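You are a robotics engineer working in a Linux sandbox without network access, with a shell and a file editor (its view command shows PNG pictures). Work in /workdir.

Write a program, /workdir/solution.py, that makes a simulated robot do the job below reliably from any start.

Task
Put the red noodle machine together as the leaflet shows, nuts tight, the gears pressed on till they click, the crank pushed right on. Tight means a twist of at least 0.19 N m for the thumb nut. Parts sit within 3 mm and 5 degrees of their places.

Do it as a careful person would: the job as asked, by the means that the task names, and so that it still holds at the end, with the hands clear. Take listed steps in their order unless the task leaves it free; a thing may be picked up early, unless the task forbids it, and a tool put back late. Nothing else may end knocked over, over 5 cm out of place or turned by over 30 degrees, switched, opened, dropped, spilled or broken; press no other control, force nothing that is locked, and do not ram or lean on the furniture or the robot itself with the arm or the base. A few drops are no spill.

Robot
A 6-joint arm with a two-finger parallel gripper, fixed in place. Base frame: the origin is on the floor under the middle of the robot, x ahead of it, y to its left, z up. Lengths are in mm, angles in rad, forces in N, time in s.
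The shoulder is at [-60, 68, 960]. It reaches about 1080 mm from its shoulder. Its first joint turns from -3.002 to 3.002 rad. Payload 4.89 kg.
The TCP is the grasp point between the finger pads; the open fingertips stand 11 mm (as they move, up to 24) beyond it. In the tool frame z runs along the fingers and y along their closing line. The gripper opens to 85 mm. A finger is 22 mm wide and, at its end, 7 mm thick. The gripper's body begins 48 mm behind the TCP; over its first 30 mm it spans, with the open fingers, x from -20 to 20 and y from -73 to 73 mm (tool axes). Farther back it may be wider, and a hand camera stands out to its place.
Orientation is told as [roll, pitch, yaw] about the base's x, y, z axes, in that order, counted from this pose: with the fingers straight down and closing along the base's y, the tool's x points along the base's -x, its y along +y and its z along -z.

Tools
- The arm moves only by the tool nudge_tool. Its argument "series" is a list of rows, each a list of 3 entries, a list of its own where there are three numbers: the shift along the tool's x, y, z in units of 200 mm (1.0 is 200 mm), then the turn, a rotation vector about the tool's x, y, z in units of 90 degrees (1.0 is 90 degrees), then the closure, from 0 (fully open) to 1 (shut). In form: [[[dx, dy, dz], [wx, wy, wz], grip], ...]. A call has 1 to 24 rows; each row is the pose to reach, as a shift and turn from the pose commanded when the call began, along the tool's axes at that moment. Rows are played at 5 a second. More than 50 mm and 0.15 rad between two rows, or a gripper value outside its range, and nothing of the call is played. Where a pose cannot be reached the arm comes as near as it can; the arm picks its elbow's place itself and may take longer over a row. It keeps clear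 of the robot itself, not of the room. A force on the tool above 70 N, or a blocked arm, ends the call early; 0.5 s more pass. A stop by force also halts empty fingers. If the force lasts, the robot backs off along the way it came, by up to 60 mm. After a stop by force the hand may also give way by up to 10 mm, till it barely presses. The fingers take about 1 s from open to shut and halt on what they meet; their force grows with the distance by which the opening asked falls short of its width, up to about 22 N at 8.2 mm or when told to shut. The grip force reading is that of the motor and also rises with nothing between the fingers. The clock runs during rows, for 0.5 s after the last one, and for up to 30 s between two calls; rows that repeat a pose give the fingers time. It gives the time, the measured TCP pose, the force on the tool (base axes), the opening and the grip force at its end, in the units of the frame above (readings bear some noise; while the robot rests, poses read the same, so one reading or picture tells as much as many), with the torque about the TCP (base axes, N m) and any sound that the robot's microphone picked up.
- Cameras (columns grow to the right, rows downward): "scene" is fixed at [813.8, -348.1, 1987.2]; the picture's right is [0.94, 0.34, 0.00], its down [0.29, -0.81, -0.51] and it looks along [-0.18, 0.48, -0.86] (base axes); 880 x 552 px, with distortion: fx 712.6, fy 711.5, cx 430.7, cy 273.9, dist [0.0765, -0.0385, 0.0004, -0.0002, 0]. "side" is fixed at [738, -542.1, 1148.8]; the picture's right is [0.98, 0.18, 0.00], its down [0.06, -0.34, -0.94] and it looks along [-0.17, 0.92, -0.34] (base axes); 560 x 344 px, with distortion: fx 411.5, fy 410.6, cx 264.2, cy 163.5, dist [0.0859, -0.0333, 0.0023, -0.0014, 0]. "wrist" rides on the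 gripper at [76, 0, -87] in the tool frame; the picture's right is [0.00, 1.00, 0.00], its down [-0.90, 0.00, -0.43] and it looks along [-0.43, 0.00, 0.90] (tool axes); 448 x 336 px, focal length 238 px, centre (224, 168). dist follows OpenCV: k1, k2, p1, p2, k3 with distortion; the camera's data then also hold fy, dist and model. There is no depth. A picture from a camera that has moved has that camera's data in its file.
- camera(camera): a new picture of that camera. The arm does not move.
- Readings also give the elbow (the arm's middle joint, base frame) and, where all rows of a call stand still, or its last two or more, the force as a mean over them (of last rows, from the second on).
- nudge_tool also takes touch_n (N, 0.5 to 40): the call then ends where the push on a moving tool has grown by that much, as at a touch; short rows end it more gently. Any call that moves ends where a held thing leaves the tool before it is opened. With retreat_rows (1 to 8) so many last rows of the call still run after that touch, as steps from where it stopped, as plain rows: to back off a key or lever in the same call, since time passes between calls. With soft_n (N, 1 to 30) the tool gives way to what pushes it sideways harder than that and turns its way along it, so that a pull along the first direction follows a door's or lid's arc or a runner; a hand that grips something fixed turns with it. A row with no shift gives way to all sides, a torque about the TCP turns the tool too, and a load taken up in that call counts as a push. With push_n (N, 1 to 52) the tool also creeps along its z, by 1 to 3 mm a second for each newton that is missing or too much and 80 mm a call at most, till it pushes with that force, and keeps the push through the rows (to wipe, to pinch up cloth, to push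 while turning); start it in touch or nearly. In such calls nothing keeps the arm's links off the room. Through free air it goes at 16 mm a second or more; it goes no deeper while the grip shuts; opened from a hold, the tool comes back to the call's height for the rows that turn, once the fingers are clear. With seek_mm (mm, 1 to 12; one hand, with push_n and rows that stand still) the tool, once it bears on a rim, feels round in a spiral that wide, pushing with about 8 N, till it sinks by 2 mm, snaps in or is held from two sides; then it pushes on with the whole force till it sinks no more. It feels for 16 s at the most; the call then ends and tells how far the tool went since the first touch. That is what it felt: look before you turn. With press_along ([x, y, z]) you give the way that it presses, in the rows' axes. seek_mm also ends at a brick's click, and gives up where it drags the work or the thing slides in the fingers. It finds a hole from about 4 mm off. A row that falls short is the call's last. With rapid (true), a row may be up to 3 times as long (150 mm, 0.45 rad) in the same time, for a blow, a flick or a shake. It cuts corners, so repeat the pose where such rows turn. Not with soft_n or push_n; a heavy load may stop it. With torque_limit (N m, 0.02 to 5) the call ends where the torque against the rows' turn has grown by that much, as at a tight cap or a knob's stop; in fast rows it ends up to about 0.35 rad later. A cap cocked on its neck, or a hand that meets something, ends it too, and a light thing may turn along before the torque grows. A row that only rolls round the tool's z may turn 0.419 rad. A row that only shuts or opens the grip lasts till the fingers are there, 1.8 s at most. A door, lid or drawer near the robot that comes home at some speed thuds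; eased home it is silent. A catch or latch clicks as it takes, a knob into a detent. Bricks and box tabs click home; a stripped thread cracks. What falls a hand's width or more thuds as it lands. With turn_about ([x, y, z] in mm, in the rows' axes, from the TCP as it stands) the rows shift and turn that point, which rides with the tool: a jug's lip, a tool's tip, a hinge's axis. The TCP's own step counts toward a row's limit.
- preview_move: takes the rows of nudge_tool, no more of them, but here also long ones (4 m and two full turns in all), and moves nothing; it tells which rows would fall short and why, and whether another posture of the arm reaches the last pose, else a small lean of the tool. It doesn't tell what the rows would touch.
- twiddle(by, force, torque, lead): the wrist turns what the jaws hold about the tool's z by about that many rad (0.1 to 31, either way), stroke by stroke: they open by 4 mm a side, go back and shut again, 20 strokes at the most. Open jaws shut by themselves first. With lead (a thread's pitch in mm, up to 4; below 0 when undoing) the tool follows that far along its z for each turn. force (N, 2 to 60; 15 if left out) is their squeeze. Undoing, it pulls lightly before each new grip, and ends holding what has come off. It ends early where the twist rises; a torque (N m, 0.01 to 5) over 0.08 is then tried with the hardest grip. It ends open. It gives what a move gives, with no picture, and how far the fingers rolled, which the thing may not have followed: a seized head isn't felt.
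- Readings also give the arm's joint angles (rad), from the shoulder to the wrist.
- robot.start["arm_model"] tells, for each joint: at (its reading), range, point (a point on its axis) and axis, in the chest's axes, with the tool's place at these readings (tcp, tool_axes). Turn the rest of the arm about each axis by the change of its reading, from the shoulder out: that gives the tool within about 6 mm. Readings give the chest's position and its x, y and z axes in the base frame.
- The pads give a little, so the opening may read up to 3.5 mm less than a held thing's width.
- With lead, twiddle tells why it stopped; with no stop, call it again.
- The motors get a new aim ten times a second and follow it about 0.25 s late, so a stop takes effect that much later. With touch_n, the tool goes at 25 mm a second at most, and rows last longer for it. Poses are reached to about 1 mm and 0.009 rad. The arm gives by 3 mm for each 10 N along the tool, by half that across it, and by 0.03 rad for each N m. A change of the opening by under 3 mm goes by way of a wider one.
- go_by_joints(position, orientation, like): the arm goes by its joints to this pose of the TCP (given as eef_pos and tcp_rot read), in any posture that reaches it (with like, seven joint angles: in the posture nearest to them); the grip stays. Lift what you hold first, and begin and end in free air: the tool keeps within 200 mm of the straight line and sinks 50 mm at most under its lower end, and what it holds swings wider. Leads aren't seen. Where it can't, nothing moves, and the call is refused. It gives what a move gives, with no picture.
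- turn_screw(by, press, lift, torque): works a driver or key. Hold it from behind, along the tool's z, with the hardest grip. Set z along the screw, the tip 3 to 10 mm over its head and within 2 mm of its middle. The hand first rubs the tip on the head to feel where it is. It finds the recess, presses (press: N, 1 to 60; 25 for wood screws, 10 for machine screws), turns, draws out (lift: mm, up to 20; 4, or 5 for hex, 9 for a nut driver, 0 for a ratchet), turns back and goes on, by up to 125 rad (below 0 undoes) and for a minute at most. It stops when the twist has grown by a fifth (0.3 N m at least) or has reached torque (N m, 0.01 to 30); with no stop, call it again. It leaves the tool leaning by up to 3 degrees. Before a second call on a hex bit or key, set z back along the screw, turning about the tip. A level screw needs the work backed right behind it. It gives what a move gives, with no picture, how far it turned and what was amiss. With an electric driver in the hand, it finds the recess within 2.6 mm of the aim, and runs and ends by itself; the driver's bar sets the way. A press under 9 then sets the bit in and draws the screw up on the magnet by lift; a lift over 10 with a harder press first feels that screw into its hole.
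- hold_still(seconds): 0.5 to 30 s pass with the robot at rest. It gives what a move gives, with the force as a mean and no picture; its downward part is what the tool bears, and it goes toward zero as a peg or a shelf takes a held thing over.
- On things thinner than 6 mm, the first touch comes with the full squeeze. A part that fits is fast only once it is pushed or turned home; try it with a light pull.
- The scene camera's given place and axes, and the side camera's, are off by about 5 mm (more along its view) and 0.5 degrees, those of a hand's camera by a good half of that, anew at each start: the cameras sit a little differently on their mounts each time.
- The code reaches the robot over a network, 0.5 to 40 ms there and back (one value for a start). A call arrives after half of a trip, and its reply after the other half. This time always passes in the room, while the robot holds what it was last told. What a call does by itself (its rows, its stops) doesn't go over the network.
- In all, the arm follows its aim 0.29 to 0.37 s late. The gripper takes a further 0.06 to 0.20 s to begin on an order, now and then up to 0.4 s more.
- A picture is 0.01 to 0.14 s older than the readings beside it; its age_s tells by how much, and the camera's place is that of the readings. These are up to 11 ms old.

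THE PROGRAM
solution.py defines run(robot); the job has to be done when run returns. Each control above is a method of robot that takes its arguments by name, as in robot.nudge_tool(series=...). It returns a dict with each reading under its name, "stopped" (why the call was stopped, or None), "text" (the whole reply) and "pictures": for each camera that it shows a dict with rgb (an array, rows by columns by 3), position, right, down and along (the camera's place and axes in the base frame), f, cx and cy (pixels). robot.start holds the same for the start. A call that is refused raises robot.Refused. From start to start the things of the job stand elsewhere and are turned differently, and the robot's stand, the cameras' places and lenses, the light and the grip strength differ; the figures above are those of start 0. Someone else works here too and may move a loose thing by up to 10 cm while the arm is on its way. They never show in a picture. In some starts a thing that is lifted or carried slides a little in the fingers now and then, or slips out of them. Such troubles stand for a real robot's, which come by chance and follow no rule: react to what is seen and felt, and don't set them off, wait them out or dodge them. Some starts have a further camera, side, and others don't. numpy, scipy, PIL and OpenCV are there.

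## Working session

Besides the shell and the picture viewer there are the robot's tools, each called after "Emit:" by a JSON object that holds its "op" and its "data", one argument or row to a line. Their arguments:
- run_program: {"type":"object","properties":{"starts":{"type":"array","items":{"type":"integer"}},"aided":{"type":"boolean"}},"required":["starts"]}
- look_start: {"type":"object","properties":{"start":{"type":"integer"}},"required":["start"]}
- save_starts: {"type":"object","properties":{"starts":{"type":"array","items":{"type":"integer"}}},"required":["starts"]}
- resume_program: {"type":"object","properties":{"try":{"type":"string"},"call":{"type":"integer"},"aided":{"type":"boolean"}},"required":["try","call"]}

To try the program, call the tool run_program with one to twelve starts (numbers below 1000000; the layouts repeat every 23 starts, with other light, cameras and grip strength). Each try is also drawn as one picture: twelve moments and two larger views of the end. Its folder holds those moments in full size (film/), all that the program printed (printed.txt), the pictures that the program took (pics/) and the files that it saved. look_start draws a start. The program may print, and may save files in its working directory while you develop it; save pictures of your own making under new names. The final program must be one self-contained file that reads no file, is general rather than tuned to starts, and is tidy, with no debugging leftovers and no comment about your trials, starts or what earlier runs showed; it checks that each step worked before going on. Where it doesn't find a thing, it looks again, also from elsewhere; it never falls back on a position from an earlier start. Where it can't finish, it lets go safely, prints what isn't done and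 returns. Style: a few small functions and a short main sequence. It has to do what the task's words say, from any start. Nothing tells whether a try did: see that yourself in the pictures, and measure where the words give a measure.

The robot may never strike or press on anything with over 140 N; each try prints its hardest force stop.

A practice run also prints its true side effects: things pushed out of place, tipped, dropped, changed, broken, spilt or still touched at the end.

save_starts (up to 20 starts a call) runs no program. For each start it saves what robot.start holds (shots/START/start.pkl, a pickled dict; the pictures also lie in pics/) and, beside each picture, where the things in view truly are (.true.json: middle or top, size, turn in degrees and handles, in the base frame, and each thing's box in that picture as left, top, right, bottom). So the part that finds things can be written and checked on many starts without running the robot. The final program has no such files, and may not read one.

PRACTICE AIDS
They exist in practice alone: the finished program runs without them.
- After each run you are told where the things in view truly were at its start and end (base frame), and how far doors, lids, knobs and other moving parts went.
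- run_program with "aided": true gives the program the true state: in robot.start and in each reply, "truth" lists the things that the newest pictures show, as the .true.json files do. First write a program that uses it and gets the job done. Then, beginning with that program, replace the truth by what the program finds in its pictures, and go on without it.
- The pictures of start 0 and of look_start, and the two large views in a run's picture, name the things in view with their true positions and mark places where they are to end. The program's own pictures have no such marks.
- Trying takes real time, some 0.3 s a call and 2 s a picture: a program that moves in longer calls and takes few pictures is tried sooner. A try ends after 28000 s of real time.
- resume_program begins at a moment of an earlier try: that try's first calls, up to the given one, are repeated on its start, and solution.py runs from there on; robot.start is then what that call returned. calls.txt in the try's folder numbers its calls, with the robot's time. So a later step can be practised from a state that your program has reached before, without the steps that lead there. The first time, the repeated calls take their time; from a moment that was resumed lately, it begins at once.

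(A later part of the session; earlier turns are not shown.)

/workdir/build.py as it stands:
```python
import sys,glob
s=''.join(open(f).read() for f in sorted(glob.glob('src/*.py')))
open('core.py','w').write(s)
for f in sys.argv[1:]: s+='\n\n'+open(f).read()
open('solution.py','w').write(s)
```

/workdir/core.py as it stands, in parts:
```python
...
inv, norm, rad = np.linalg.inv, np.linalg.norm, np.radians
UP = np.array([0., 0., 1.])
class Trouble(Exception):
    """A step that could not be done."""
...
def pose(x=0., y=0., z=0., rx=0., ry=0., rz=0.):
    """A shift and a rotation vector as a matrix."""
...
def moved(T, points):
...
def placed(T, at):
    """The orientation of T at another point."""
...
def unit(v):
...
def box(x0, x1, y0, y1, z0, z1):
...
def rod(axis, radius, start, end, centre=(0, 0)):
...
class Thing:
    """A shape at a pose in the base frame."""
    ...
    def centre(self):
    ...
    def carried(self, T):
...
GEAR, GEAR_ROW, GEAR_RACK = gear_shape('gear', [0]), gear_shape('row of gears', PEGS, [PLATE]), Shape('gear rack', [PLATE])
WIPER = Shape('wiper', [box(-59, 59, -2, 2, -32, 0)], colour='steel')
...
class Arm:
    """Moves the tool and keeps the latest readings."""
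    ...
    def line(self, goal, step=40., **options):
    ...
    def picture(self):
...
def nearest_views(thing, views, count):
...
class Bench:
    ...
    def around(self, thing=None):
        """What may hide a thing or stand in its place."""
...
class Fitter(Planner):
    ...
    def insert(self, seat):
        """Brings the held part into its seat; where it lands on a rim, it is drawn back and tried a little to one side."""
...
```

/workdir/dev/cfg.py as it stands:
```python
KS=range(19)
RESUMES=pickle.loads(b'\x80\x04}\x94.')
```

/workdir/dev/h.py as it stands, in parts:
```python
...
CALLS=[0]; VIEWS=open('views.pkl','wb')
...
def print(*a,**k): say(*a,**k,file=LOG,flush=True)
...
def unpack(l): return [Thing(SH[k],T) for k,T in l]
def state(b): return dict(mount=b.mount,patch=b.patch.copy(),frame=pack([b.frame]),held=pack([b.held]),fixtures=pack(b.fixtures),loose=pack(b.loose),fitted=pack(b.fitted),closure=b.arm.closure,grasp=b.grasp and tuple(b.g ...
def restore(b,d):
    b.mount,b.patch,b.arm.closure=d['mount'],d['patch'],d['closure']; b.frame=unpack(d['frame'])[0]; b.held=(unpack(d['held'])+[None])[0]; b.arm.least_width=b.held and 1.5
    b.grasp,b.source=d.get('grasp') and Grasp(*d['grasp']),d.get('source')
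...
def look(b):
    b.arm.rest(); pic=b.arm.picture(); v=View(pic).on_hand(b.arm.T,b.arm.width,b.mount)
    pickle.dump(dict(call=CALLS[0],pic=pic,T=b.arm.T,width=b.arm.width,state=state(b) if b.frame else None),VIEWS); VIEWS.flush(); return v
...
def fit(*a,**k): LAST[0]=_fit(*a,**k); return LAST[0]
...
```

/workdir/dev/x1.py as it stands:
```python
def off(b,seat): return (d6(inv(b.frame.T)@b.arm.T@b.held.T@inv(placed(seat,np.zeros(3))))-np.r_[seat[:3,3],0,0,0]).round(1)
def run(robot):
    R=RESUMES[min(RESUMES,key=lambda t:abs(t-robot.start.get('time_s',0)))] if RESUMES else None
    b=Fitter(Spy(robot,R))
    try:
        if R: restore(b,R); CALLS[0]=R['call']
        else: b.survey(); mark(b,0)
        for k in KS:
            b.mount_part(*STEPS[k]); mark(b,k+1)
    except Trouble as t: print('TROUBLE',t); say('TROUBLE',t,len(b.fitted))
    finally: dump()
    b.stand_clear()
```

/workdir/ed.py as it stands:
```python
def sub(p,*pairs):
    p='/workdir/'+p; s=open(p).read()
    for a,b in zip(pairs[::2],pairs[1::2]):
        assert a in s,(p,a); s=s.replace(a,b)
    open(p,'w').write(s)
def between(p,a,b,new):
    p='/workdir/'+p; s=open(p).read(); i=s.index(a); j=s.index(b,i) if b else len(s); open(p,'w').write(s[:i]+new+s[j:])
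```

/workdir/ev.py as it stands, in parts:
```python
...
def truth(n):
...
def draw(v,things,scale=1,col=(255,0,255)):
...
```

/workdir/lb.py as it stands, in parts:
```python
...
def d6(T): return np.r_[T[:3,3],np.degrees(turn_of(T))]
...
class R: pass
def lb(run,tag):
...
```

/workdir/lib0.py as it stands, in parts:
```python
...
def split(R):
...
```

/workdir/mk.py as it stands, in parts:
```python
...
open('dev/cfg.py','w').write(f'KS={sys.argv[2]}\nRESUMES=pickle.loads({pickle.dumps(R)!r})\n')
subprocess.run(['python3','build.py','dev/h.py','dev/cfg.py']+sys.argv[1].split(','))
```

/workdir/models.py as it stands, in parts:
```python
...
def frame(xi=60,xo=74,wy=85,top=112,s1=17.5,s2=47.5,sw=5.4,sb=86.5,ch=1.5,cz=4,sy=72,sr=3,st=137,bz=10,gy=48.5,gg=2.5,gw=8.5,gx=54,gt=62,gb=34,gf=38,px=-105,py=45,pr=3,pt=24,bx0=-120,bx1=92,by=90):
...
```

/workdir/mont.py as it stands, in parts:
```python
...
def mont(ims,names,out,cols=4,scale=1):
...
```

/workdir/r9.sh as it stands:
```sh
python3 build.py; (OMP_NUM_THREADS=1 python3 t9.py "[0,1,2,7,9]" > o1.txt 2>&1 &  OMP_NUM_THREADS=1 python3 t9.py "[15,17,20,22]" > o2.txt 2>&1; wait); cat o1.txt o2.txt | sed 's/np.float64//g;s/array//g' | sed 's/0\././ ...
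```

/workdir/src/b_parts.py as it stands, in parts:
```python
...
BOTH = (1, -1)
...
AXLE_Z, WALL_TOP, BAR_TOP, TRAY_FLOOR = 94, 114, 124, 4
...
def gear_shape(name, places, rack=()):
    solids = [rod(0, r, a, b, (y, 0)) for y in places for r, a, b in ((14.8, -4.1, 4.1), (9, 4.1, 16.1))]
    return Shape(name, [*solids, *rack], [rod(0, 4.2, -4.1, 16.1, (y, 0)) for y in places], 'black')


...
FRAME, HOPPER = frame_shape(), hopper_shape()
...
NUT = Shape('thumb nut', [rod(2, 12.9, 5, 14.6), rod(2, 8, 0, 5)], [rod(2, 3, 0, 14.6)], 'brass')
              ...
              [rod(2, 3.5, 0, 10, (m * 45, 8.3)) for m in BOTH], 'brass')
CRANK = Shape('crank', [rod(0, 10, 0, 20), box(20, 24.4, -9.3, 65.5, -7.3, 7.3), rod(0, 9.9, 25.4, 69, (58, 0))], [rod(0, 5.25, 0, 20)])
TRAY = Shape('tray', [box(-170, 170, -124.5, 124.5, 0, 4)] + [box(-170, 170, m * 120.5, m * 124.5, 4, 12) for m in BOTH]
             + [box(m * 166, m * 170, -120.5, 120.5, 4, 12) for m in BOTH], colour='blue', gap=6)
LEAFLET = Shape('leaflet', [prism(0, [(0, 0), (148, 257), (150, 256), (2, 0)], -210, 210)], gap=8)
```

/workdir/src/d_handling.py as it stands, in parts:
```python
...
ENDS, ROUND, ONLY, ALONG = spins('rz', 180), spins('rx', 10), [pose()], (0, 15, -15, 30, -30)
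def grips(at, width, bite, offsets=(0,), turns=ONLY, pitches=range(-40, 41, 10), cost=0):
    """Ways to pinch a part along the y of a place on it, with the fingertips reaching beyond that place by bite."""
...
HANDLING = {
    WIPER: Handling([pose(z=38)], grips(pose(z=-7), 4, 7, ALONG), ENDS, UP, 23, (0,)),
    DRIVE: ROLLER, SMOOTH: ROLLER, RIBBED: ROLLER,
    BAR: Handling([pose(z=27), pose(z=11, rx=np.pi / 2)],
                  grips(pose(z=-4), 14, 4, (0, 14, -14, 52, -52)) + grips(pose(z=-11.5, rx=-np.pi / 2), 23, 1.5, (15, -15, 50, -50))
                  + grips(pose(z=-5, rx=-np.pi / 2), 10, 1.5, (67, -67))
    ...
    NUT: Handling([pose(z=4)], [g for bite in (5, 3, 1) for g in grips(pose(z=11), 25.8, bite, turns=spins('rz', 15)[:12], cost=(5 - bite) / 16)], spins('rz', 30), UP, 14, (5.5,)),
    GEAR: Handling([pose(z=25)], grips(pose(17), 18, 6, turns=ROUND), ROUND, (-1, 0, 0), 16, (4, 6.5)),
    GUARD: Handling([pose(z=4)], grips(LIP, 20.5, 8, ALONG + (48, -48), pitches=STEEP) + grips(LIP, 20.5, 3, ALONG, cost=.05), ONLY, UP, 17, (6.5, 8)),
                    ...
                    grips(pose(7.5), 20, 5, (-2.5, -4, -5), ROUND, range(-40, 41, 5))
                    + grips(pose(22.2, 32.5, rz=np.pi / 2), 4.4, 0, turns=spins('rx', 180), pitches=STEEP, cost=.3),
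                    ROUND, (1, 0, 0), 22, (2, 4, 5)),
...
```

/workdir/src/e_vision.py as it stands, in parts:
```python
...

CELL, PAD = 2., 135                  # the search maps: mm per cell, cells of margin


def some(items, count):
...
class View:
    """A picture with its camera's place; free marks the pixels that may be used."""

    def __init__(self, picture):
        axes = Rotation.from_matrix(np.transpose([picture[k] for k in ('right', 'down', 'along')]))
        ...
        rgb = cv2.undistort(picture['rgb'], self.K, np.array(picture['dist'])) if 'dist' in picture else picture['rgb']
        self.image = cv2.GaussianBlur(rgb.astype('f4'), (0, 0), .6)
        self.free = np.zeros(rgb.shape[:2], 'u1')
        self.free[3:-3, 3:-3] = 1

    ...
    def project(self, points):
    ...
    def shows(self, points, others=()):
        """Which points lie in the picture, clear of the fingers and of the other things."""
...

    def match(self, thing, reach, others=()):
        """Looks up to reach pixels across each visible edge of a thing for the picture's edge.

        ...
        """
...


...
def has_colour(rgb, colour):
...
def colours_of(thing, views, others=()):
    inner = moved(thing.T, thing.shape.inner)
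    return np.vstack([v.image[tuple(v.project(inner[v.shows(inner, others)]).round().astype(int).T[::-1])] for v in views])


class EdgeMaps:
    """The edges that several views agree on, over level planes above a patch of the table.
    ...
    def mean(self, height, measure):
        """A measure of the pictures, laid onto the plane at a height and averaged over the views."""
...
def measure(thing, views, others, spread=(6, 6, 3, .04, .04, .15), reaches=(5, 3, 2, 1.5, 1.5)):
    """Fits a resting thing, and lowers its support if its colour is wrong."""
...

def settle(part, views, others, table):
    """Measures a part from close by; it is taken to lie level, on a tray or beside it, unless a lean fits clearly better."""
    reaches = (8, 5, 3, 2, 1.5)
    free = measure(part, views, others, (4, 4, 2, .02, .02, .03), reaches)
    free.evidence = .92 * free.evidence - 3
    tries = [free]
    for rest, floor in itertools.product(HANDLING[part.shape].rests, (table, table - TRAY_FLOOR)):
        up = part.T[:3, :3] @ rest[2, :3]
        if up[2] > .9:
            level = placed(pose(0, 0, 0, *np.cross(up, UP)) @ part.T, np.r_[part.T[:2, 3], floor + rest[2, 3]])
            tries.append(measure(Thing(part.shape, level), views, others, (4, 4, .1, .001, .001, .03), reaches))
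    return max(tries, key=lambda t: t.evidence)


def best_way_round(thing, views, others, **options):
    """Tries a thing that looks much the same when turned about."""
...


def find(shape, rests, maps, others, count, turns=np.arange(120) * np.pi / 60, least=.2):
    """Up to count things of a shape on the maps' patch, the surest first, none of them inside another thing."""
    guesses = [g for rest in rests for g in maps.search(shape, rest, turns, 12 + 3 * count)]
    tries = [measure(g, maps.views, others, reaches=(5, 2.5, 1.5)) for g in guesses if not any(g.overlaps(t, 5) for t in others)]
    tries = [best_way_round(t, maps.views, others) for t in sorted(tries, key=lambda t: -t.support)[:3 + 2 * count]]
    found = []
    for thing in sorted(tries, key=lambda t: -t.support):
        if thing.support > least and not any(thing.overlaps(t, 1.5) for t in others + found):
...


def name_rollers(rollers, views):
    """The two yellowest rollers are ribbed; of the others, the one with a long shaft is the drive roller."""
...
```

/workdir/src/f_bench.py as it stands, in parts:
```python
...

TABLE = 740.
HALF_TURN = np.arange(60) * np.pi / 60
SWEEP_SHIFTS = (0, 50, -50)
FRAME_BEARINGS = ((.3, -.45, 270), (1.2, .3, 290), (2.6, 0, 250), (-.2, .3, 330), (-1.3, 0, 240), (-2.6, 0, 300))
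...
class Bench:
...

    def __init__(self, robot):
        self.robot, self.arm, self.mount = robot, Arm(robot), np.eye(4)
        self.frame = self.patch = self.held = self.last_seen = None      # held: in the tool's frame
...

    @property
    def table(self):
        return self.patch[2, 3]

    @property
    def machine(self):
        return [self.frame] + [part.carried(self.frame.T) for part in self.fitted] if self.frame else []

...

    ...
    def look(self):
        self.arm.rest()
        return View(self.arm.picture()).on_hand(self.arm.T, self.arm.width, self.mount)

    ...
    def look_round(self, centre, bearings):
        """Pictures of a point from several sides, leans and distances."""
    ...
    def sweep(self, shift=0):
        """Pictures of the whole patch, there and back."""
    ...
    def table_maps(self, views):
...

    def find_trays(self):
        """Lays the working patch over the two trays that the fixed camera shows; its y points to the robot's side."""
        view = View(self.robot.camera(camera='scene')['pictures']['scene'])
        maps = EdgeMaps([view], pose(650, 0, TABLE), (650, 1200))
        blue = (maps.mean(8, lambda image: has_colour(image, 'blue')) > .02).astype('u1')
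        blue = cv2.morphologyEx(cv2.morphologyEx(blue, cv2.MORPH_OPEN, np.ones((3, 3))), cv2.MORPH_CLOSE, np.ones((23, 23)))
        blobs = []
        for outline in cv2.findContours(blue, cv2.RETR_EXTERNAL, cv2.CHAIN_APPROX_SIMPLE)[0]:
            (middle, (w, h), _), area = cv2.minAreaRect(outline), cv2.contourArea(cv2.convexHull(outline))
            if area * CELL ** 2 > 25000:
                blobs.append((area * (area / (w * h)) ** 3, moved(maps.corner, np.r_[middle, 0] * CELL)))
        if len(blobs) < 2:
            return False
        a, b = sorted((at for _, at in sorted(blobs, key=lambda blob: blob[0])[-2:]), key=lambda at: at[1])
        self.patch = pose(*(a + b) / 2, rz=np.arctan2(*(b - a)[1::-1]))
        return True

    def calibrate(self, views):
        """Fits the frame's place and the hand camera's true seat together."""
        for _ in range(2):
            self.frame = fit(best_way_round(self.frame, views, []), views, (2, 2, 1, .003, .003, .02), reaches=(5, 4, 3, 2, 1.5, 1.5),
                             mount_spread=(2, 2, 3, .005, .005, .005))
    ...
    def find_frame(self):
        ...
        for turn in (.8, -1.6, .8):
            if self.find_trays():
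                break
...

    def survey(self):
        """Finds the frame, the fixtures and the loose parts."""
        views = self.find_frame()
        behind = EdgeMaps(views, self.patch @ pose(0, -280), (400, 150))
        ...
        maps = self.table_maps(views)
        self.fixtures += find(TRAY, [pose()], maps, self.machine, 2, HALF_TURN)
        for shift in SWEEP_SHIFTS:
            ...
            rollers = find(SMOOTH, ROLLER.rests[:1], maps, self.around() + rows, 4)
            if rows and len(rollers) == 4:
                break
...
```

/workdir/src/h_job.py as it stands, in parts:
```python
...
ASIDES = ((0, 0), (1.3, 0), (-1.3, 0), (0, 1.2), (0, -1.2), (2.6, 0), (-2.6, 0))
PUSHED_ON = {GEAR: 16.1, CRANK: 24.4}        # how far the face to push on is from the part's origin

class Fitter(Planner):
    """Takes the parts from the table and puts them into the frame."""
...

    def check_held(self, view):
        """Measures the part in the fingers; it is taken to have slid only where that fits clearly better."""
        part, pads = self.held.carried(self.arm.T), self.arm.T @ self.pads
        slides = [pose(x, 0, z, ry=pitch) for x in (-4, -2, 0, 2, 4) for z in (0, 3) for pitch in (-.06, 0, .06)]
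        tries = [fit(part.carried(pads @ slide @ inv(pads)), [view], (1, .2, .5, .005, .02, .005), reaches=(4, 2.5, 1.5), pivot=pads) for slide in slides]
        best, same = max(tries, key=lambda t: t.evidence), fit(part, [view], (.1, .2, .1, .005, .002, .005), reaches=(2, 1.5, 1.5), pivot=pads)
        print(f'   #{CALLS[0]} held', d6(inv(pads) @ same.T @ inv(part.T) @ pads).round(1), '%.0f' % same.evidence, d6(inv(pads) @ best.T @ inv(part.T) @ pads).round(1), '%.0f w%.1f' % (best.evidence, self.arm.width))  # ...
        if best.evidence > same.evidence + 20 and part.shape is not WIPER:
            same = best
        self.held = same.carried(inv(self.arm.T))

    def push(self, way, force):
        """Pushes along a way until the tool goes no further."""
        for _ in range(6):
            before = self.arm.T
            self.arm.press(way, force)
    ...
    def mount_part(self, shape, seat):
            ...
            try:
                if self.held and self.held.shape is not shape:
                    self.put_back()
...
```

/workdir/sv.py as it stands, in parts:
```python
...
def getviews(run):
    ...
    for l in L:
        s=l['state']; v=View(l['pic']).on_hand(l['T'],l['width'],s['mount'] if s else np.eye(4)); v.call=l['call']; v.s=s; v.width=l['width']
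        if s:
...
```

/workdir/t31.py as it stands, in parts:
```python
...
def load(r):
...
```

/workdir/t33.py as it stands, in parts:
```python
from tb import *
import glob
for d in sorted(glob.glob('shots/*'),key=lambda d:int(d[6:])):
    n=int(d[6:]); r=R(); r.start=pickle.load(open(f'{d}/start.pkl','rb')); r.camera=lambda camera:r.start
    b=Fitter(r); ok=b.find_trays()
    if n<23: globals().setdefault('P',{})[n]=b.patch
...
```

```bash
cd /workdir && python3 - <<'E'
from ed import *
sub('src/b_parts.py','((14.8, -4.1, 4.1), (9, 4.1, 16.1))','((15.7, -4.1, 4.1), (9, 4.1, 16.1))','[rod(0, 4.2, -4.1, 16.1','[rod(0, 4, -4.1, 16.1',
'box(20, 24.4, -9.3, 65.5, -7.3, 7.3), rod(0, 9.9, 25.4, 69, (58, 0))], [rod(0, 5.25, 0, 20)]','box(20, 24.8, -9.3, 65.5, -6.6, 6.6), rod(0, 9.9, 25, 69, (58, 0))], [rod(0, 5.3, 0, 20)]',
'''[box(-170, 170, -124.5, 124.5, 0, 4)] + [box(-170, 170, m * 120.5, m * 124.5, 4, 12) for m in BOTH]
             + [box(m * 166, m * 170, -120.5, 120.5, 4, 12) for m in BOTH]''','''[box(-169.3, 169.3, -121.3, 121.3, 0, 4)] + [box(-166, 166, m * 121.3, m * 126, 0, 11.5) for m in BOTH]
             + [box(m * 169.3, m * 174, -118, 118, 0, 11.5) for m in BOTH]''')
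sub('src/d_handling.py','pose(22.2, 32.5, rz=np.pi / 2), 4.4','pose(22.4, 32.5, rz=np.pi / 2), 4.8','grips(pose(17), 18','grips(pose(18.5), 18')
sub('src/h_job.py','CRANK: 24.4','CRANK: 24.6')
sub('src/e_vision.py','def __init__(self, picture):','def __init__(self, picture, gain=1):',"rgb.astype('f4'), (0, 0), .6)","(rgb * gain).astype('f4'), (0, 0), .6)",
'''    def match(self''','''    def colours(self, points, others=()):
        return self.image[tuple(self.project(points[self.shows(points, others)]).round().astype(int).T[::-1])]

    def match(self''',
'''    inner = moved(thing.T, thing.shape.inner)
    return np.vstack([v.image[tuple(v.project(inner[v.shows(inner, others)]).round().astype(int).T[::-1])] for v in views])
''','''    return np.vstack([view.colours(moved(thing.T, thing.shape.inner), others) for view in views])
''','def __init__(self, picture, gain=1):','def __init__(self, picture, gain=1.):')
between('src/e_vision.py','def settle(','def best_way_round','''def settle(part, views, others, table):
    """Measures a part from close by; it is taken to lie level, on a tray or beside it, unless a lean fits clearly better."""
    def measured(T, spread):
        return measure(Thing(part.shape, T), views, others, spread, reaches=(8, 5, 3, 2, 1.5))
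    tries = [measured(part.T, (4, 4, 2, .02, .02, .03))]
    tries[0].evidence -= .08 * abs(tries[0].evidence) + 8
    for rest, floor in itertools.product(HANDLING[part.shape].rests, (table, table - TRAY_FLOOR)):
        up = part.T[:3, :3] @ rest[2, :3]
        if up[2] > .9 and abs(floor + rest[2, 3] - part.T[2, 3]) < 9:
            level = placed(pose(0, 0, 0, *np.cross(up, UP)) @ part.T, np.r_[part.T[:2, 3], floor + rest[2, 3]])
            tries += [measured(level @ pose(*by @ rest[:3, :3]), (3, 3, .1, .001, .001, .03)) for by in NEARBY]
    return max(tries, key=lambda t: t.evidence)


''')
sub('src/e_vision.py','''cells of margin
''','''cells of margin
NEARBY = np.array([(0, 0, 0), (5, 0, 0), (-5, 0, 0), (0, 5, 0), (0, -5, 0)])        # where a fit is begun from
''')
between('src/f_bench.py','    def find_trays(self','    def survey(self','''    def find_trays(self, gain):
        """Lays the working patch over the two trays that the fixed camera shows; its y points to the robot's side."""
        view = View(self.robot.camera(camera='scene')['pictures']['scene'], np.array(gain))
        maps = EdgeMaps([view], pose(650, 0, TABLE), (650, 1200))
        blue = (maps.mean(8, lambda image: has_colour(image, 'blue')) > .02).astype('u1')
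        blue = cv2.morphologyEx(cv2.morphologyEx(blue, cv2.MORPH_OPEN, np.ones((3, 3))), cv2.MORPH_CLOSE, np.ones((23, 23)))
        blobs = []
        for outline in cv2.findContours(blue, cv2.RETR_EXTERNAL, cv2.CHAIN_APPROX_SIMPLE)[0]:
            (middle, (w, h), _), area = cv2.minAreaRect(outline), cv2.contourArea(cv2.convexHull(outline))
            if 25000 < area * CELL ** 2 < 160000:
                blobs.append((area * (area / (w * h)) ** 3, moved(maps.corner, np.r_[middle, 0] * CELL)))
        for (_, a), (_, b) in itertools.combinations(sorted(blobs, key=lambda blob: -blob[0]), 2):
            if 480 < norm(b - a) < 760:
                self.patch = pose(*(a + b) / 2, rz=np.arctan2(*((b - a) * np.sign(b[1] - a[1]))[1::-1]))
                return True
        return False

    def find_patch(self):
        """Looks for the trays, also with warmer and colder colours, and with the arm swung aside."""
        for turn in (.8, -1.6, .8):
            if any(self.find_trays(gain) for gain in ((1, 1, 1), (.85, 1, 1.15), (1.15, 1, .85))):
                return
            self.arm.line(pose(rz=turn) @ self.arm.T)
        raise Trouble('the trays were not found')

    def balance(self, views):
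        """Sets the hand camera's colours so that the table, which fills most of the patch, is of one and the same grey."""
        points = moved(self.patch, np.mgrid[-650:651:25, -400:301:25, :1].reshape(3, -1).T)
        gain = TABLE_GREY / np.median(np.vstack([view.colours(points) for view in views]), 0)
        self.gain = self.gain * gain
        for view in views:
            view.image *= gain

    def calibrate(self, views):
        """Fits the frame's place and the hand camera's true seat together; tells whether they match the views well."""
        guess = self.frame
        for start, turn in itertools.product([*NEARBY * 1.2, 8 * UP, -8 * UP], ENDS):
            for view in views:
                view.T = view.nominal @ pose(*start)
            self.frame = Thing(FRAME, placed(turn @ guess.T, guess.T[:3, 3] * (1, 1, 0) + TABLE * UP))
            for reaches in ((9, 7, 5, 4, 3, 2), (3, 2, 1.5, 1.5)):
                self.frame = fit(self.frame, views, (3, 3, 1, .003, .003, .02), reaches=reaches, mount_spread=(2, 2, 3, .005, .005, .005))
            print('  calibrate', start, '%.2f' % self.frame.support)  # DEV
            if self.frame.support > .44:
                self.mount, self.patch[2, 3] = inv(views[0].nominal) @ views[0].T, self.frame.T[2, 3]
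                return True
        return False

    def find_frame(self):
        """Sweeps the table till the frame is found and measured; gives the sweep's pictures."""
        for shift in SWEEP_SHIFTS:
            views = self.sweep(shift)
            self.balance(views)
            self.frame = next(iter(find(FRAME, [pose()], self.table_maps(views), [], 1, least=.1)), None)
            behind = EdgeMaps(views, self.patch @ pose(0, -280), (400, 150))
            self.fixtures = find(LEAFLET, [pose()], behind, self.machine, 1, np.pi + rad(np.arange(-21, 22, 3)))
            if self.frame and self.calibrate(views + self.look_round(self.frame.centre, FRAME_BEARINGS)):
                return views
        raise Trouble('the frame was not found')

''')
between('src/f_bench.py','        views = self.find_frame()','        self.fixtures += find(TRAY','''        self.find_patch()
        maps = self.table_maps(self.find_frame())
''')
sub('src/f_bench.py','TABLE = 740.','TABLE, TABLE_GREY = 740., np.array([132, 118, 114])',
'self.robot, self.arm, self.mount = robot, Arm(robot), np.eye(4)','self.robot, self.arm = robot, Arm(robot)\n        self.mount, self.gain = np.eye(4), 1.                            # the hand camera\'s errors of seat and colour',
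'View(self.arm.picture())','View(self.arm.picture(), self.gain)','find(TRAY, [pose()], maps, self.machine, 2, HALF_TURN)','find(TRAY, [pose()], maps, self.machine, 2, HALF_TURN, least=.12)')
sub('dev/h.py','View(pic)','View(pic,b.gain)','dict(mount=b.mount,','dict(gain=b.gain,mount=b.mount,',"b.mount,b.patch,b.arm.closure=","b.gain=d.get('gain',1.); b.mount,b.patch,b.arm.closure=")
sub('sv.py',"View(l['pic'])","View(l['pic'],s.get('gain',1.) if s else 1.)")
sub('tb.py','b.find_trays()','b.find_trays((1,1,1))'); sub('t33.py','b.find_trays()','b.find_trays((1,1,1))')
E
python3 build.py; cat > t37.py <<'E'
"""offline survey test on recorded views"""
from lb import *
import glob
def offline(r):
    V=getviews(r)[:20]; b=lb(r,0); pat=b.patch.copy(); pat[2,3]=740; b=Fitter(b.robot); b.patch=pat
    for v in V: v.T=v.nominal.copy()
    b.find_patch=lambda:None; b.sweep=lambda s=0:V[:14] if not s else 1/0
    def lr(*a):
        for v in V[14:]: v.image*=b.gain
        return V[14:]
    b.look_round=lr; L=[]; core.print=lambda *a,**k:L.append(a); b.survey(); return b,L
if __name__=='__main__':
  for r in [x[5:] for g in sys.argv[1:] for x in sorted(glob.glob('runs/'+g))]:
    n=int(r.split('start')[1])
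    try: b,L=offline(r)
    except ZeroDivisionError as e: print(r,'RESWEEP'); continue
    tr=truth(n%23); t=[t for t in tr if t['name']=='machine frame'][0]; E={}
    for p in b.loose:
        if p.shape is not NUT:
            d=min(norm(p.centre-q['centre']) for q in tr if p.shape.name in q['name']); E[p.shape.name[:4]]=max(E.get(p.shape.name[:4],0),d)
    print(n,[l[2] for l in L],(moved(b.frame.T,(-16,0,68))-t['centre']).round(1),d6(b.mount)[:3],len(b.fixtures),len(b.loose),'trays',[float(round(t.support,2)) for t in b.fixtures if t.shape is TRAY],{k:int(v) for k,v in E.items() if v>3},flush=True)
E
(python3 t37.py "020*" > o1.txt 2>&1 &  python3 t37.py "017*" > o2.txt 2>&1; wait); cat o1.txt o2.txt; python3 t33.py | tail -c 300
```

```text
Still running in the background as job /tmp/bash_jobs.1000/a1ce35079074 (pid 6726).
```

```bash
cd /workdir && cat o1.txt o2.txt; top -bn1 | head -12 | tail -6
```

```text
020_start24 RESWEEP
26 ['0.48'] [ 0.3 -0.1 -0.3] [-1.9  0.1 -4.5] 4 19 trays [0.41, 0.37] {'wipe': 6}
27 ['0.48'] [ 0.1 -0.1 -0.1] [-3.6  0.8  5.6] 4 19 trays [0.35, 0.33] {'wipe': 6}
28 ['0.56'] [ 0.1 -0.4 -0.7] [-2.1  0.6 -0.1] 4 19 trays [0.33, 0.33] {}
29 ['0.51'] [ 0.   0.2 -0.3] [ 3.9 -2.5  1.2] 4 19 trays [0.28, 0.24] {}
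30 ['0.47'] [-22.8 -22.7  -0. ] [-1.4  3.7  5.9] 3 19 trays [0.23] {'gear': 8, 'wipe': 356}
32 ['0.48'] [-0.   0.1 -0.1] [0.9 1.  1.4] 4 19 trays [0.3, 0.26] {}
33 ['0.55'] [ 0.3  0.6 -0.1] [ 1.1 -0.7 -2. ] 4 19 trays [0.32, 0.25] {}
35 ['0.50'] [ 0.5 -0.   0.1] [ 3.7 -5.   2.7] 4 18 trays [0.2, 0.14] {}
36 ['0.56'] [ 0.1 -0.5  0.2] [ 2.   1.3 -2.1] 4 19 trays [0.27, 0.25] {}
37 ['0.53'] [-0.9 -0.5 -0. ] [-1.   0.5  2.4] 4 19 trays [0.41, 0.28] {}
38 ['0.52'] [ 0.5 -0.  -0.2] [4.  0.3 1.8] 4 19 trays [0.32, 0.31] {}
23 ['0.52'] [-0.6 -0.6 -0.2] [-3.6  0.8  2.8] 4 19 trays [0.29, 0.23] {}
25 ['0.47'] [ 0.3 -0.1 -0.3] [-2.1  0.3 -1.3] 4 19 trays [0.33, 0.25] {}
31 ['0.51'] [ 0.6 -0.5 -0.2] [0.  2.3 7.4] 4 19 trays [0.28, 0.26] {}
34 ['0.56'] [ 0.3 -0.1  0.1] [0.1 1.2 1.6] 4 19 trays [0.33, 0.24] {}
39 ['0.50'] [ 0.  -0.1 -0.3] [-1.5 -0.3 -8. ] 4 19 trays [0.35, 0.3] {'wipe': 6}
40 ['0.54'] [-0.2  0.4 -0.1] [ 0.6 -2.7 -3. ] 4 19 trays [0.33, 0.27] {'bar': 385}
43 ['0.53'] [-0.3  0.8  0. ] [-0.7  1.4 -5.5] 4 19 trays [0.34, 0.28] {}
017_start45 RESWEEP
  PID USER      PR  NI    VIRT    RES    SHR S  %CPU  %MEM     TIME+ COMMAND
    1 root      10 -10   65788  13612  10148 S   0.0   0.3   1:34.87 process_a+
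    2 root      20   0       0      0      0 S   0.0   0.0   0:00.00 kthreadd
    3 root      20   0       0      0      0 S   0.0   0.0   0:00.00 pool_work+
    4 root       0 -20       0      0      0 I   0.0   0.0   0:00.00 kworker/R+
    5 root       0 -20       0      0      0 I   0.0   0.0   0:00.00 kworker/R+
```

```bash
cd /workdir && python3 - <<'E'
from ed import *
between('src/f_bench.py','    def calibrate(self','    def find_frame(self','''    def calibrate(self, views):
        """Fits the frame's place and the hand camera's true seat together; tells whether they match the views well."""
        tries = []
        for depth, turn in itertools.product((0, 8, -8), ENDS):
            for view in views:
                view.T = view.nominal @ pose(z=depth)
            frame = Thing(FRAME, placed(turn @ self.frame.T, np.r_[self.frame.T[:2, 3], TABLE]))
            for reaches in ((9, 6, 4, 3), (3, 2, 1.5, 1.5)):
                frame = fit(frame, views, (3, 3, 1, .003, .003, .02), reaches=reaches, mount_spread=(2, 2, 3, .005, .005, .005))
            tries.append((frame, inv(views[0].nominal) @ views[0].T))
        print('  calibrate', 0, [round(t.evidence) for t, _ in tries], '%.2f' % max(t.support for t, _ in tries))  # DEV
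        self.frame, self.mount = max(tries, key=lambda pair: pair[0].evidence)
        self.patch[2, 3] = self.frame.T[2, 3]
        for view in views:
            view.T = view.nominal @ self.mount
        return self.frame.support > .35

''')
sub('src/f_bench.py','''            if rows and len(rollers) == 4:''','''            print('  stock', 0, len(rows), len(rollers))  # DEV
            if rows and len(rollers) == 4:''')
sub('t37.py',"b.survey(); return b,L","b.L=L; offline.L=L; b.survey(); return b,L","print(r,'RESWEEP')","print(r,'RESWEEP',offline.L)","[l[2] for l in L]","[l[2:] for l in L]")
E
python3 build.py; export OMP_NUM_THREADS=1 OPENBLAS_NUM_THREADS=1; time (python3 t37.py 020_start24 020_start30 > o1.txt 2>&1 &  python3 t37.py 017_start45 017_start40 > o2.txt 2>&1; wait); cat o1.txt o2.txt; cat /tmp/bash_jobs.1000/a1ce35079074/stdout | tail -1
```

```text
24 [([1841, 1302, 1843, 1303, 1840, 1304], '0.42'), (1, 4)] [ 0.   0.2 -0.4] [ 0.3 -0.4  4.9] 4 19 trays [0.24, 0.18] {'wipe': 6}
30 [([-279, 3618, 2841, 3620, -483, -11], '0.52'), (1, 4)] [ 0.2 -0.5 -0.1] [-1.5  3.6  5.8] 4 19 trays [0.22, 0.19] {'gear': 7, 'wipe': 356}
45 [([1746, 1171, 1749, 1171, 1744, 1172], '0.42'), (1, 4)] [ 0.1  0.4 -0.4] [ 1.9  1.1 -0.5] 4 19 trays [0.37, 0.25] {}
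40 [([4644, 3782, 4652, -615, 4645, 3779], '0.54'), (1, 4)] [-0.2  0.4 -0.2] [ 0.6 -2.8 -2.9] 4 19 trays [0.32, 0.27] {'bar': 384}
] | 1007 [-4.0, 5.0, 0] | 1008 [-3.0, -3.0, 1] | 1009 [-8.0, -10.0, 0] | 1010 [-11.0, -23.0, 2] | 1011 [-18.0, 3.0, 0] | 1012 [4.0, 9.0, 0] | 1013 [0.0, -3.0, 1] | 1014 [18.0, -3.0, 0] | 1015 [-12.0, 7.0, 0] | 1016 [2.0, 24.0, 0] | 1017 [-4.0, 2.0, 0] | 1018 [-5.0, 4.0, 0] | 1019 [-36.0, 26.0, 8] | 
real	2m19.917s
user	4m23.547s
sys	0m1.637s
```

```bash
cd /workdir && cat > t38.py <<'E'
from t37 import *
r,s=sys.argv[1],eval(sys.argv[2]); b,L=offline(r); n=int(r.split('start')[1]); V=b.sweep()
print([(q['name'],q['centre']) for q in truth(n%23) if s.name in q['name']]); 
P=[t for t in b.loose if t.shape is s]; b.loose=[t for t in b.loose if t.shape is not s]
print([(t.centre.round(),round(t.support,2),round(t.evidence)) for t in find(s,HANDLING[s].rests,b.table_maps(V),b.around(),5,least=0)],[(t.centre.round(),round(t.support,2),round(t.evidence)) for t in P])
print([(t.shape.name,d6(inv(b.patch)@t.T).round(),round(t.support,2)) for t in b.fixtures])
from mont import mont
ims=[draw(v,P+b.fixtures[:1],.9)[::-1,::-1] for t in P for v in nearest_views(t,V,2)]; mont(ims,list(range(len(ims))),sys.argv[3],4,1)
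E
export OMP_NUM_THREADS=1 OPENBLAS_NUM_THREADS=1; (python3 t38.py 020_start30 WIPER v/a.png > o1.txt 2>&1 & python3 t38.py 017_start40 BAR v/b.png > o2.txt 2>&1; wait); cat o1.txt o2.txt | sed 's/np.float64//g; s/array//g'; python3 -c "
import cv2,numpy as np
cv2.imwrite('v/a.png',np.vstack([cv2.imread('v/a.png'),cv2.imread('v/b.png')]))"
```

```text
[('roller wiper', [826.0, -79.0, 762.0]), ('roller wiper', [849.0, -104.0, 762.0])]
[(([826., -80., 762.]), (0.67), 369), (([ 849., -104.,  763.]), (0.41), 398), (([ 747., -445.,  763.]), (0.41), 147), (([ 851., -343.,  762.]), (0.31), 135), (([623., 170., 762.]), (0.28), 70)] [(([826., -80., 762.]), (0.67), 369), (([ 747., -445.,  763.]), (0.41), 147)]
[('leaflet', ([ 174., -198.,    2.,    1.,   -5.,  167.]), (0.54)), ('tray', ([475.,  -6.,   1.,   0.,  -0.,  77.]), (0.22)), ('tray', ([-117.,   95.,   -5.,    2.,    3.,   79.]), (0.19)), ('gear rack', ([-130.,  106.,   24.,   -1.,   -1.,   -9.]), 0.0)]
[('bearing bar', [794.0, -413.0, 747.0]), ('bearing bar', [578.0, -461.0, 758.0])]
[(([ 577., -461.,  759.]), (0.62), 690), (([ 794., -412.,  746.]), (0.46), 362), (([546.,  21., 746.]), (0.25), 113), (([969., -70., 753.]), (0.22), 73), (([585., 110., 760.]), (0.21), 119)] [(([ 577., -461.,  759.]), (0.62), 690), (([969., -70., 753.]), (0.22), 73)]
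[('leaflet', ([ -98., -187.,    5.,   -2.,   -0.,  175.]), (0.37)), ('tray', ([-311.,    5.,    1.,   -1.,   -1.,   90.]), (0.32)), ('tray', ([322.,   3.,   1.,  -1.,   0., -92.]), (0.27)), ('gear rack', ([-325.,    5.,   25.,   -0.,    0.,   -0.]), 0.0)]
```

View /workdir/v/a.png

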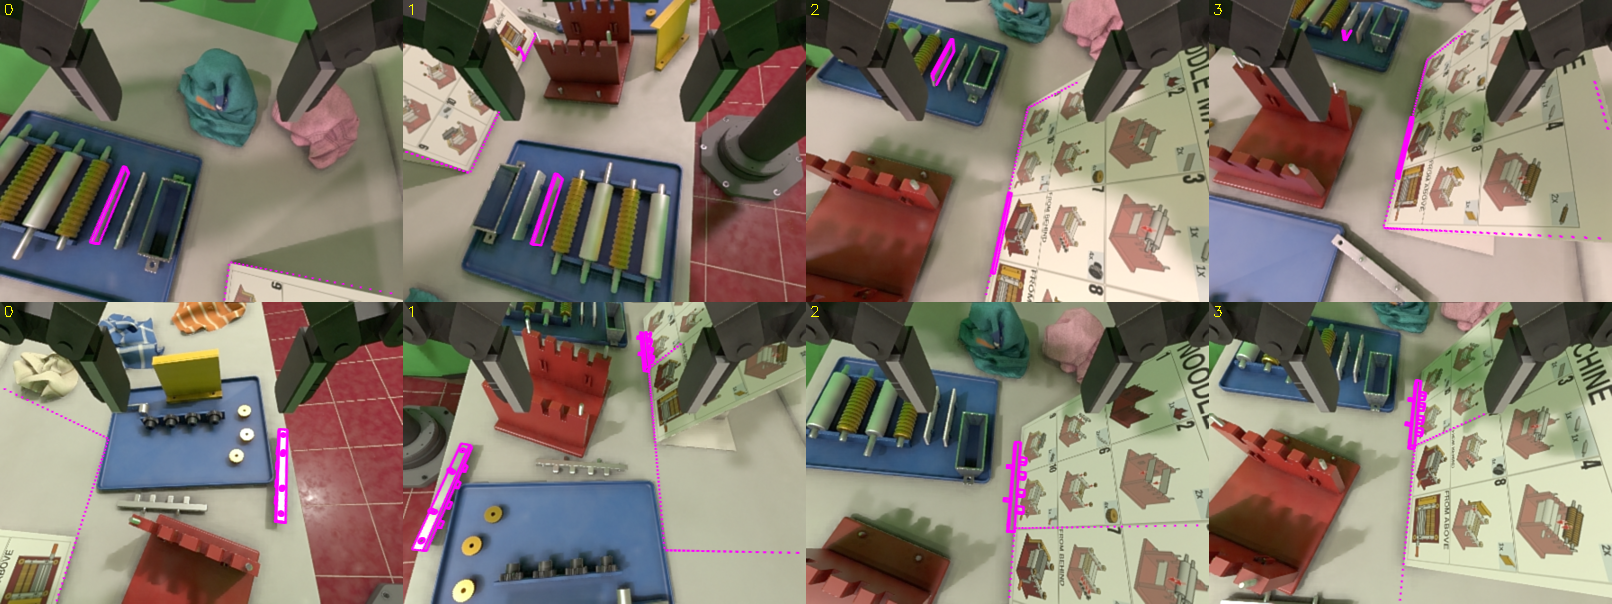

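```bash
cd /workdir && ls runs/020_start30/pics | head -4; cat > t39.py <<'E'
from lb import *
import glob,json
from PIL import Image
def scene(r):
    f=sorted(glob.glob(f'runs/{r}/pics/*scene.png'))[0]; d=json.load(open(f[:-4]+'.json')); d['rgb']=np.array(Image.open(f).convert('RGB')); return d
if __name__=='__main__':
  P={}
  for n in range(23):
    r=R(); r.start=pickle.load(open(f'shots/{n}/start.pkl','rb')); r.camera=lambda camera:r.start; b=Fitter(r); b.find_trays((1,1,1)); P[n]=b.patch
  for r in [x[5:] for g in sys.argv[1:] for x in sorted(glob.glob('runs/'+g))]:
    b=lb(r,0); n=int(r.split('start')[1]); old=b.patch; b.robot.camera=lambda camera:{'pictures':{'scene':scene(r)}}
    print(n,b.find_trays((1,1,1)),d6(inv(P[n%23])@b.patch).round()[[0,1,5]],end=' | ')
E
python3 t39.py "020*" "017*"; python3 - <<'E'
import sys; sys.path.insert(0,'/workdir')
from t39 import *
ims=[]
for pic in (scene('020_start30'),pickle.load(open('shots/1019/start.pkl','rb'))['pictures']['scene']):
    m=EdgeMaps([View(pic)],pose(650,0,740),(650,1200)); im=np.dstack([m.mean(8,lambda i:i[...,c])/m.mean(8,lambda i:1) for c in range(3)]); im=np.nan_to_num(im)
    k=m.mean(8,lambda i:has_colour(i,'blue'))>.02; o=im.copy(); o[k]=(255,0,255); ims+=[im[150:1000,:560],o[150:1000,:560]]
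cv2.imwrite('v/a.png',cv2.resize(np.hstack(ims)[...,::-1].clip(0,255).astype('u1'),None,fx=.5,fy=.5,interpolation=cv2.INTER_AREA))
E
```

```text
000_scene.json
000_scene.png
000_side.json
000_side.png
24 True [ 24. -22.   1.] | 26 True [-5. 15.  0.] | 27 True [ 1. 13. -0.] | 28 True [7. 5. 0.] | 29 True [-7. -4. -0.] | 30 False [-172.  -59.   18.] | 32 True [-6. -4. -0.] | 33 True [-2. 22.  1.] | 35 True [ 24. -21.  -1.] | 36 False [  9. -43.  -5.] | 37 True [-1. 23.  8.] | 38 False [ 46. -13.   0.] | 23 True [-11. -12.   1.] | 25 True [-5. -9.  0.] | 31 True [11. 10.  0.] | 34 True [ 6. 10.  1.] | 39 True [ 2. -7.  0.] | 40 True [-9.  5.  1.] | 43 True [-13.   2.   0.] | 45 True [ -4. -23.   0.] | <stdin>:5: RuntimeWarning: invalid value encountered in divide
```

View /workdir/v/a.png

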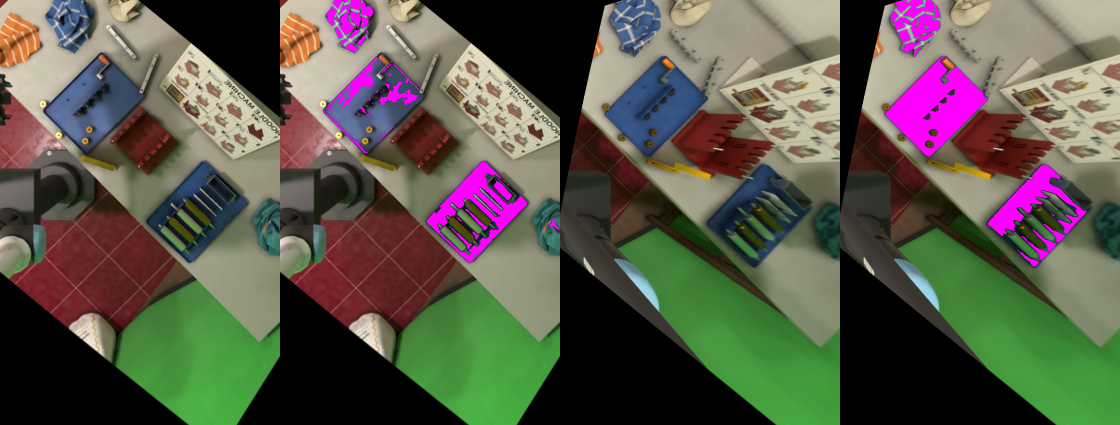

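```bash
cd /workdir && python3 - <<'E'
from ed import *
between('src/f_bench.py','    def find_trays(self','    def balance(self','''    def find_trays(self):
        """Lays the working patch over the two trays that the fixed camera shows; its y points to the robot's side."""
        for turn in (.8, -1.6, .8):
            view = View(self.robot.camera(camera='scene')['pictures']['scene'])
            blobs = blue_blobs(EdgeMaps([view], pose(650, 0, TABLE), (650, 1200)), np.ptp(TRAY.corners, axis=0)[:2])
            pairs = [(one + other, a, b) for (one, a), (other, b) in itertools.product(blobs, blobs) if 480 < norm(b - a) < 760 and a[1] < b[1]]
            if pairs:
                _, a, b = min(pairs, key=lambda pair: pair[0])
                self.patch = pose(*(a + b) / 2, rz=np.arctan2(*(b - a)[1::-1]))
                return
            self.arm.line(pose(rz=turn) @ self.arm.T)
        raise Trouble('the trays were not found')

    def find_leaflet(self, views):
        """The leaflet stands behind the machine; its printed lines mislead, so it is tried at many places along its foot."""
        behind = EdgeMaps(views, self.patch @ pose(0, -280), (400, 150))
        guesses = find(LEAFLET, [pose()], behind, self.machine, 1, np.pi + rad(np.arange(-21, 22, 3)))
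        tries = [measure(Thing(LEAFLET, guess.T @ pose(y=y)), views, self.machine) for guess in guesses for y in range(-160, 161, 10)]
        return sorted(tries, key=lambda t: t.merit)[-1:]

''')
sub('src/f_bench.py','''            behind = EdgeMaps(views, self.patch @ pose(0, -280), (400, 150))
            self.fixtures = find(LEAFLET, [pose()], behind, self.machine, 1, np.pi + rad(np.arange(-21, 22, 3)))
            if self.frame''','''            self.fixtures = self.find_leaflet(views)
            if self.frame''','self.find_patch()','self.find_trays()')
sub('src/e_vision.py','''def name_rollers''','''def blue_blobs(maps, size):
    """The blue areas on a patch, each as how unlike it is to a rectangle of that size, and its middle."""
    blobs = []
    for gain, gap in itertools.product((.85, 1, 1.2, 1.4), (9, 23)):
        blue = (maps.mean(8, lambda image: has_colour(image * (1 / gain, 1, 1), 'blue')) > .02).astype('u1')
        blue = cv2.morphologyEx(cv2.morphologyEx(blue, cv2.MORPH_OPEN, np.ones((3, 3))), cv2.MORPH_CLOSE, np.ones((gap, gap)))
        for outline in cv2.findContours(blue, cv2.RETR_EXTERNAL, cv2.CHAIN_APPROX_SIMPLE)[0]:
            (middle, sides, _), area = cv2.minAreaRect(outline), cv2.contourArea(cv2.convexHull(outline))
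            if area * CELL ** 2 > .3 * np.prod(size):
                misfit = abs(np.sort(sides) * CELL / np.sort(size) - 1).sum() - area / np.prod(sides)
                blobs.append((misfit, moved(maps.corner, np.r_[middle, 0] * CELL)))
    return blobs


def name_rollers''','12 + 3 * count','20 + 4 * count','sorted(tries, key=lambda t: -t.support)[:3','sorted(tries, key=lambda t: -t.merit)[:3','sorted(tries, key=lambda t: -t.support):','sorted(tries, key=lambda t: -t.merit):')
sub('src/a_geom.py','''    @property
    def bottom''','''    @property
    def merit(self):
        """How sure a find is, by the share of its edges that were matched and by their number."""
        return self.support + self.evidence / 1500

    @property
    def bottom''')
for f in ('tb.py','t33.py','t39.py'): sub(f,'find_trays((1,1,1))','find_trays()')
sub('t37.py','b.find_patch=','b.find_trays=',"'trays',","d6(inv(b.frame.T)@b.fixtures[0].T).round()[[0,1,5]],round(b.fixtures[0].support,2),'trays',")
sub('t33.py','ok=b.find_trays()','ok=not b.find_trays()')
E
python3 build.py; export OMP_NUM_THREADS=1 OPENBLAS_NUM_THREADS=1; (python3 t39.py "020*" "017*" > o1.txt & python3 t33.py > o2.txt; wait); sed 's/None//g' o1.txt; echo; cat o2.txt
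```

```text
24  [ 23. -21.   1.] | 26  [-5. 15.  0.] | 27  [ 0. 12. -0.] | 28  [6. 4. 0.] | 29  [-6. -5. -0.] | 30  [-28.  36.   7.] | 32  [-5. -4. -0.] | 33  [-2. 23.  1.] | 35  [ 24. -22.  -1.] | 36  [  8. -17.   0.] | 37  [-1. 21.  8.] | 38  [  6. -11.  -1.] | 23  [-12. -12.   0.] | 25  [-6. -9.  0.] | 31  [11. 10.  0.] | 34  [7. 5. 0.] | 39  [ 2. -6.  0.] | 40  [-9.  6.  0.] | 43  [-13.   1.   0.] | 45  [ -4. -22.   0.] | 
1000 [-4.0, -1.0, 0] | 1001 [-8.0, -1.0, 0] | 1002 [7.0, 18.0, 0] | 1003 [7.0, 9.0, 0] | 1004 [14.0, -1.0, 0] | 1005 [2.0, 14.0, -1] | 1006 [-14.0, -13.0, 1] | 1007 [-5.0, 5.0, 0] | 1008 [-4.0, -3.0, 1] | 1009 [-7.0, -11.0, 0] | 1010 [-12.0, -22.0, 2] | 1011 [-18.0, 2.0, 0] | 1012 [3.0, 8.0, 0] | 1013 [0.0, -3.0, 1] | 1014 [18.0, -3.0, 0] | 1015 [-11.0, 7.0, 0] | 1016 [3.0, 23.0, 0] | 1017 [-4.0, 2.0, 0] | 1018 [-4.0, 5.0, 0] | 1019 [-33.0, 22.0, 7] | 
```

```bash
cd /workdir && python3 - <<'E'
from ed import *
between('src/h_job.py','    def check_held(self','    def push(self','''    def check_held(self, view):
        """Measures the part in the fingers; it is taken to have slid only where that fits clearly better."""
        part, pads, tries = self.held.carried(self.arm.T), self.arm.T @ self.pads, []
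        fall = unit(-pads[2, :3] * (1, 0, 1))
        for x, drop, pitch in itertools.product((-4, -2, 0, 2, 4), (0, 2.5, 5, 7.5, 10), (-.06, 0, .06)):
            slid = part.carried(pads @ pose(*fall * drop + (x, 0, 0), ry=pitch) @ inv(pads))
            tries.append(fit(slid, [view], (1, .2, .5, .005, .02, .005), reaches=(4, 2.5, 1.5), pivot=pads))
            tries[-1].evidence -= 20 + 2 * drop
        best, same = max(tries, key=lambda t: t.evidence), fit(part, [view], (.1, .2, .1, .005, .002, .005), reaches=(2, 1.5, 1.5), pivot=pads)
        print(f'   #{CALLS[0]} held', d6(inv(pads) @ same.T @ inv(part.T) @ pads).round(1), '%.0f' % same.evidence, d6(inv(pads) @ best.T @ inv(part.T) @ pads).round(1), '%.0f w%.1f' % (best.evidence + 20, self.arm.width))  # DEV
        if best.evidence > same.evidence and part.shape is not WIPER:
            same = best
        self.held = same.carried(inv(self.arm.T))

''')
sub('src/h_job.py','if self.held and self.held.shape is not shape:','if self.held and (self.held.shape is not GEAR or shape is not GEAR):')
E
ls -d runs/01[0-6]*; grep -l "slipp\|left the tool\|leaves" runs/*/full.txt runs/*/log.txt runs/*/printed.txt 2>/dev/null; grep -h -i "left\b\|slip" runs/01[1-6]*/log.txt | cut -c1-250 | head -5
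```

```text
runs/010_start0
runs/011_start0
runs/012_start2
runs/013_start0
runs/013_start14
runs/013_start2
runs/013_start7
runs/014_start14
runs/014_start7
runs/015_start14
runs/016_start0
runs/014_start7/log.txt
runs/020_start30/log.txt
the part slipped out of the fingers; trying again
```

```bash
cd /workdir && grep -B7 -A5 "slipped" runs/014_start7/log.txt | cut -c1-200; echo; head -30 runs/011_start0/log.txt | cut -c1-160; ls runs/011_start0 runs/010_start0 | tr '\n' ' '; tail -12 runs/010_start0/log.txt | cut -c1-160
```

```text
   #248 held [-0.1 -0.  -0.1 -0.  -0.   0.2] 15 [-0.8 -0.1  0.4 -0.   0.6  0.1] 35 w20.1
== 4h call 248
   #251 held [ 0.  -0.   0.  -0.1  0.   0.1] 38 [ 0.2 -0.  -0.2 -0.1  0.1  0.1] 38 w20.1
      frame [0.5 0.8 0.3] 0.09
   #252 nudge_tool {'touch_n': 4} F [-1.1 -0.7 -1.4] w 20.1 |  stopped in row 5: 
   #254 held [ 0.1  0.   0.   0.   0.  -0.1] 31 [ 0.2  0.  -0.  -0.   0.2 -0. ] 33 w20.1
      frame [0.7 0.6 2.3] 0.15
the part slipped out of the fingers; trying again
   confirm crank [0.6 0.8 0. ] z 13.8 0.57 0.55 [ 0. -0.  0.]
   #282 nudge_tool {'touch_n': 6} F [ 0.3  0.3 -0.9] w 25.5 |  stopped in row 5: 
the fingers met something at the crank; trying again
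   confirm crank [ 0.3  0.1 -0.6] z 14.2 0.61 0.62 [ 0.  -0.1  0. ]
   #295 nudge_tool {'touch_n': 6} F [-0.1 -0.1  1.8] w 25.1 |  stopped in row 4: 

runs/010_start0: calls.txt film film.png pics printed.txt solution.py state.pkl views.pkl  runs/011_start0: calls.txt film film.png pics printed.txt solution.py state.pkl views.pkl head: cannot open 'runs/011_start0/log.txt' for reading: No such file or directory
tail: cannot open 'runs/010_start0/log.txt' for reading: No such file or directory
```

```bash
cd /workdir && export OMP_NUM_THREADS=1 OPENBLAS_NUM_THREADS=1; python3 mk.py dev/x1.py "range(19)"; time (python3 t37.py 020_start30 020_start35 > o1.txt 2>&1 &  python3 t37.py 017_start40 020_start37 > o2.txt 2>&1; wait); cat o1.txt o2.txt | cut -c1-220; cat > sm.sh <<'E'
#!/bin/bash
# sm.sh RUN: troubles per start
for d in runs/$1_*; do echo "-- ${d#*start}: $(grep -h 'trying again\|MOVE\|SEARCH\|FRAME anew\|TROUBLE' $d/log.txt | sed 's/; trying again//; s/MOVE \([a-z]*\).*/MOVE \1/; s/FRAME anew.*/FRAME/' | uniq -c | tr -s ' ' | tr '\n' '|' | cut -c1-600) $(grep '^==' $d/log.txt | tail -1)"; done
E
chmod +x sm.sh
```

```text
020_start30 RESWEEP [('  calibrate', 0, [-279, 3618, 2841, 3620, -483, -11], '0.52'), ('  stock', 0, 0, 4)]
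35 [([3608, 2863, 3606, 2861, 3607, 2863], '0.50'), (1, 4)] [ 0.5 -0.   0.1] [ 3.7 -5.   2.7] 3 18 [-142.  149.   18.] 0.85 trays [0.2] {}
40 [([4644, 3782, 4652, -615, 4645, 3779], '0.54'), (1, 4)] [-0.2  0.4 -0.2] [ 0.6 -2.8 -2.9] 4 19 [-181.  172.   15.] 0.34 trays [0.27, 0.32] {}
020_start37 RESWEEP [('  calibrate', 0, [4228, 3491, 4228, 3491, 4228, 3489], '0.53'), ('  stock', 0, 0, 4)]
real	2m1.295s
user	3m54.746s
sys	0m2.409s
```

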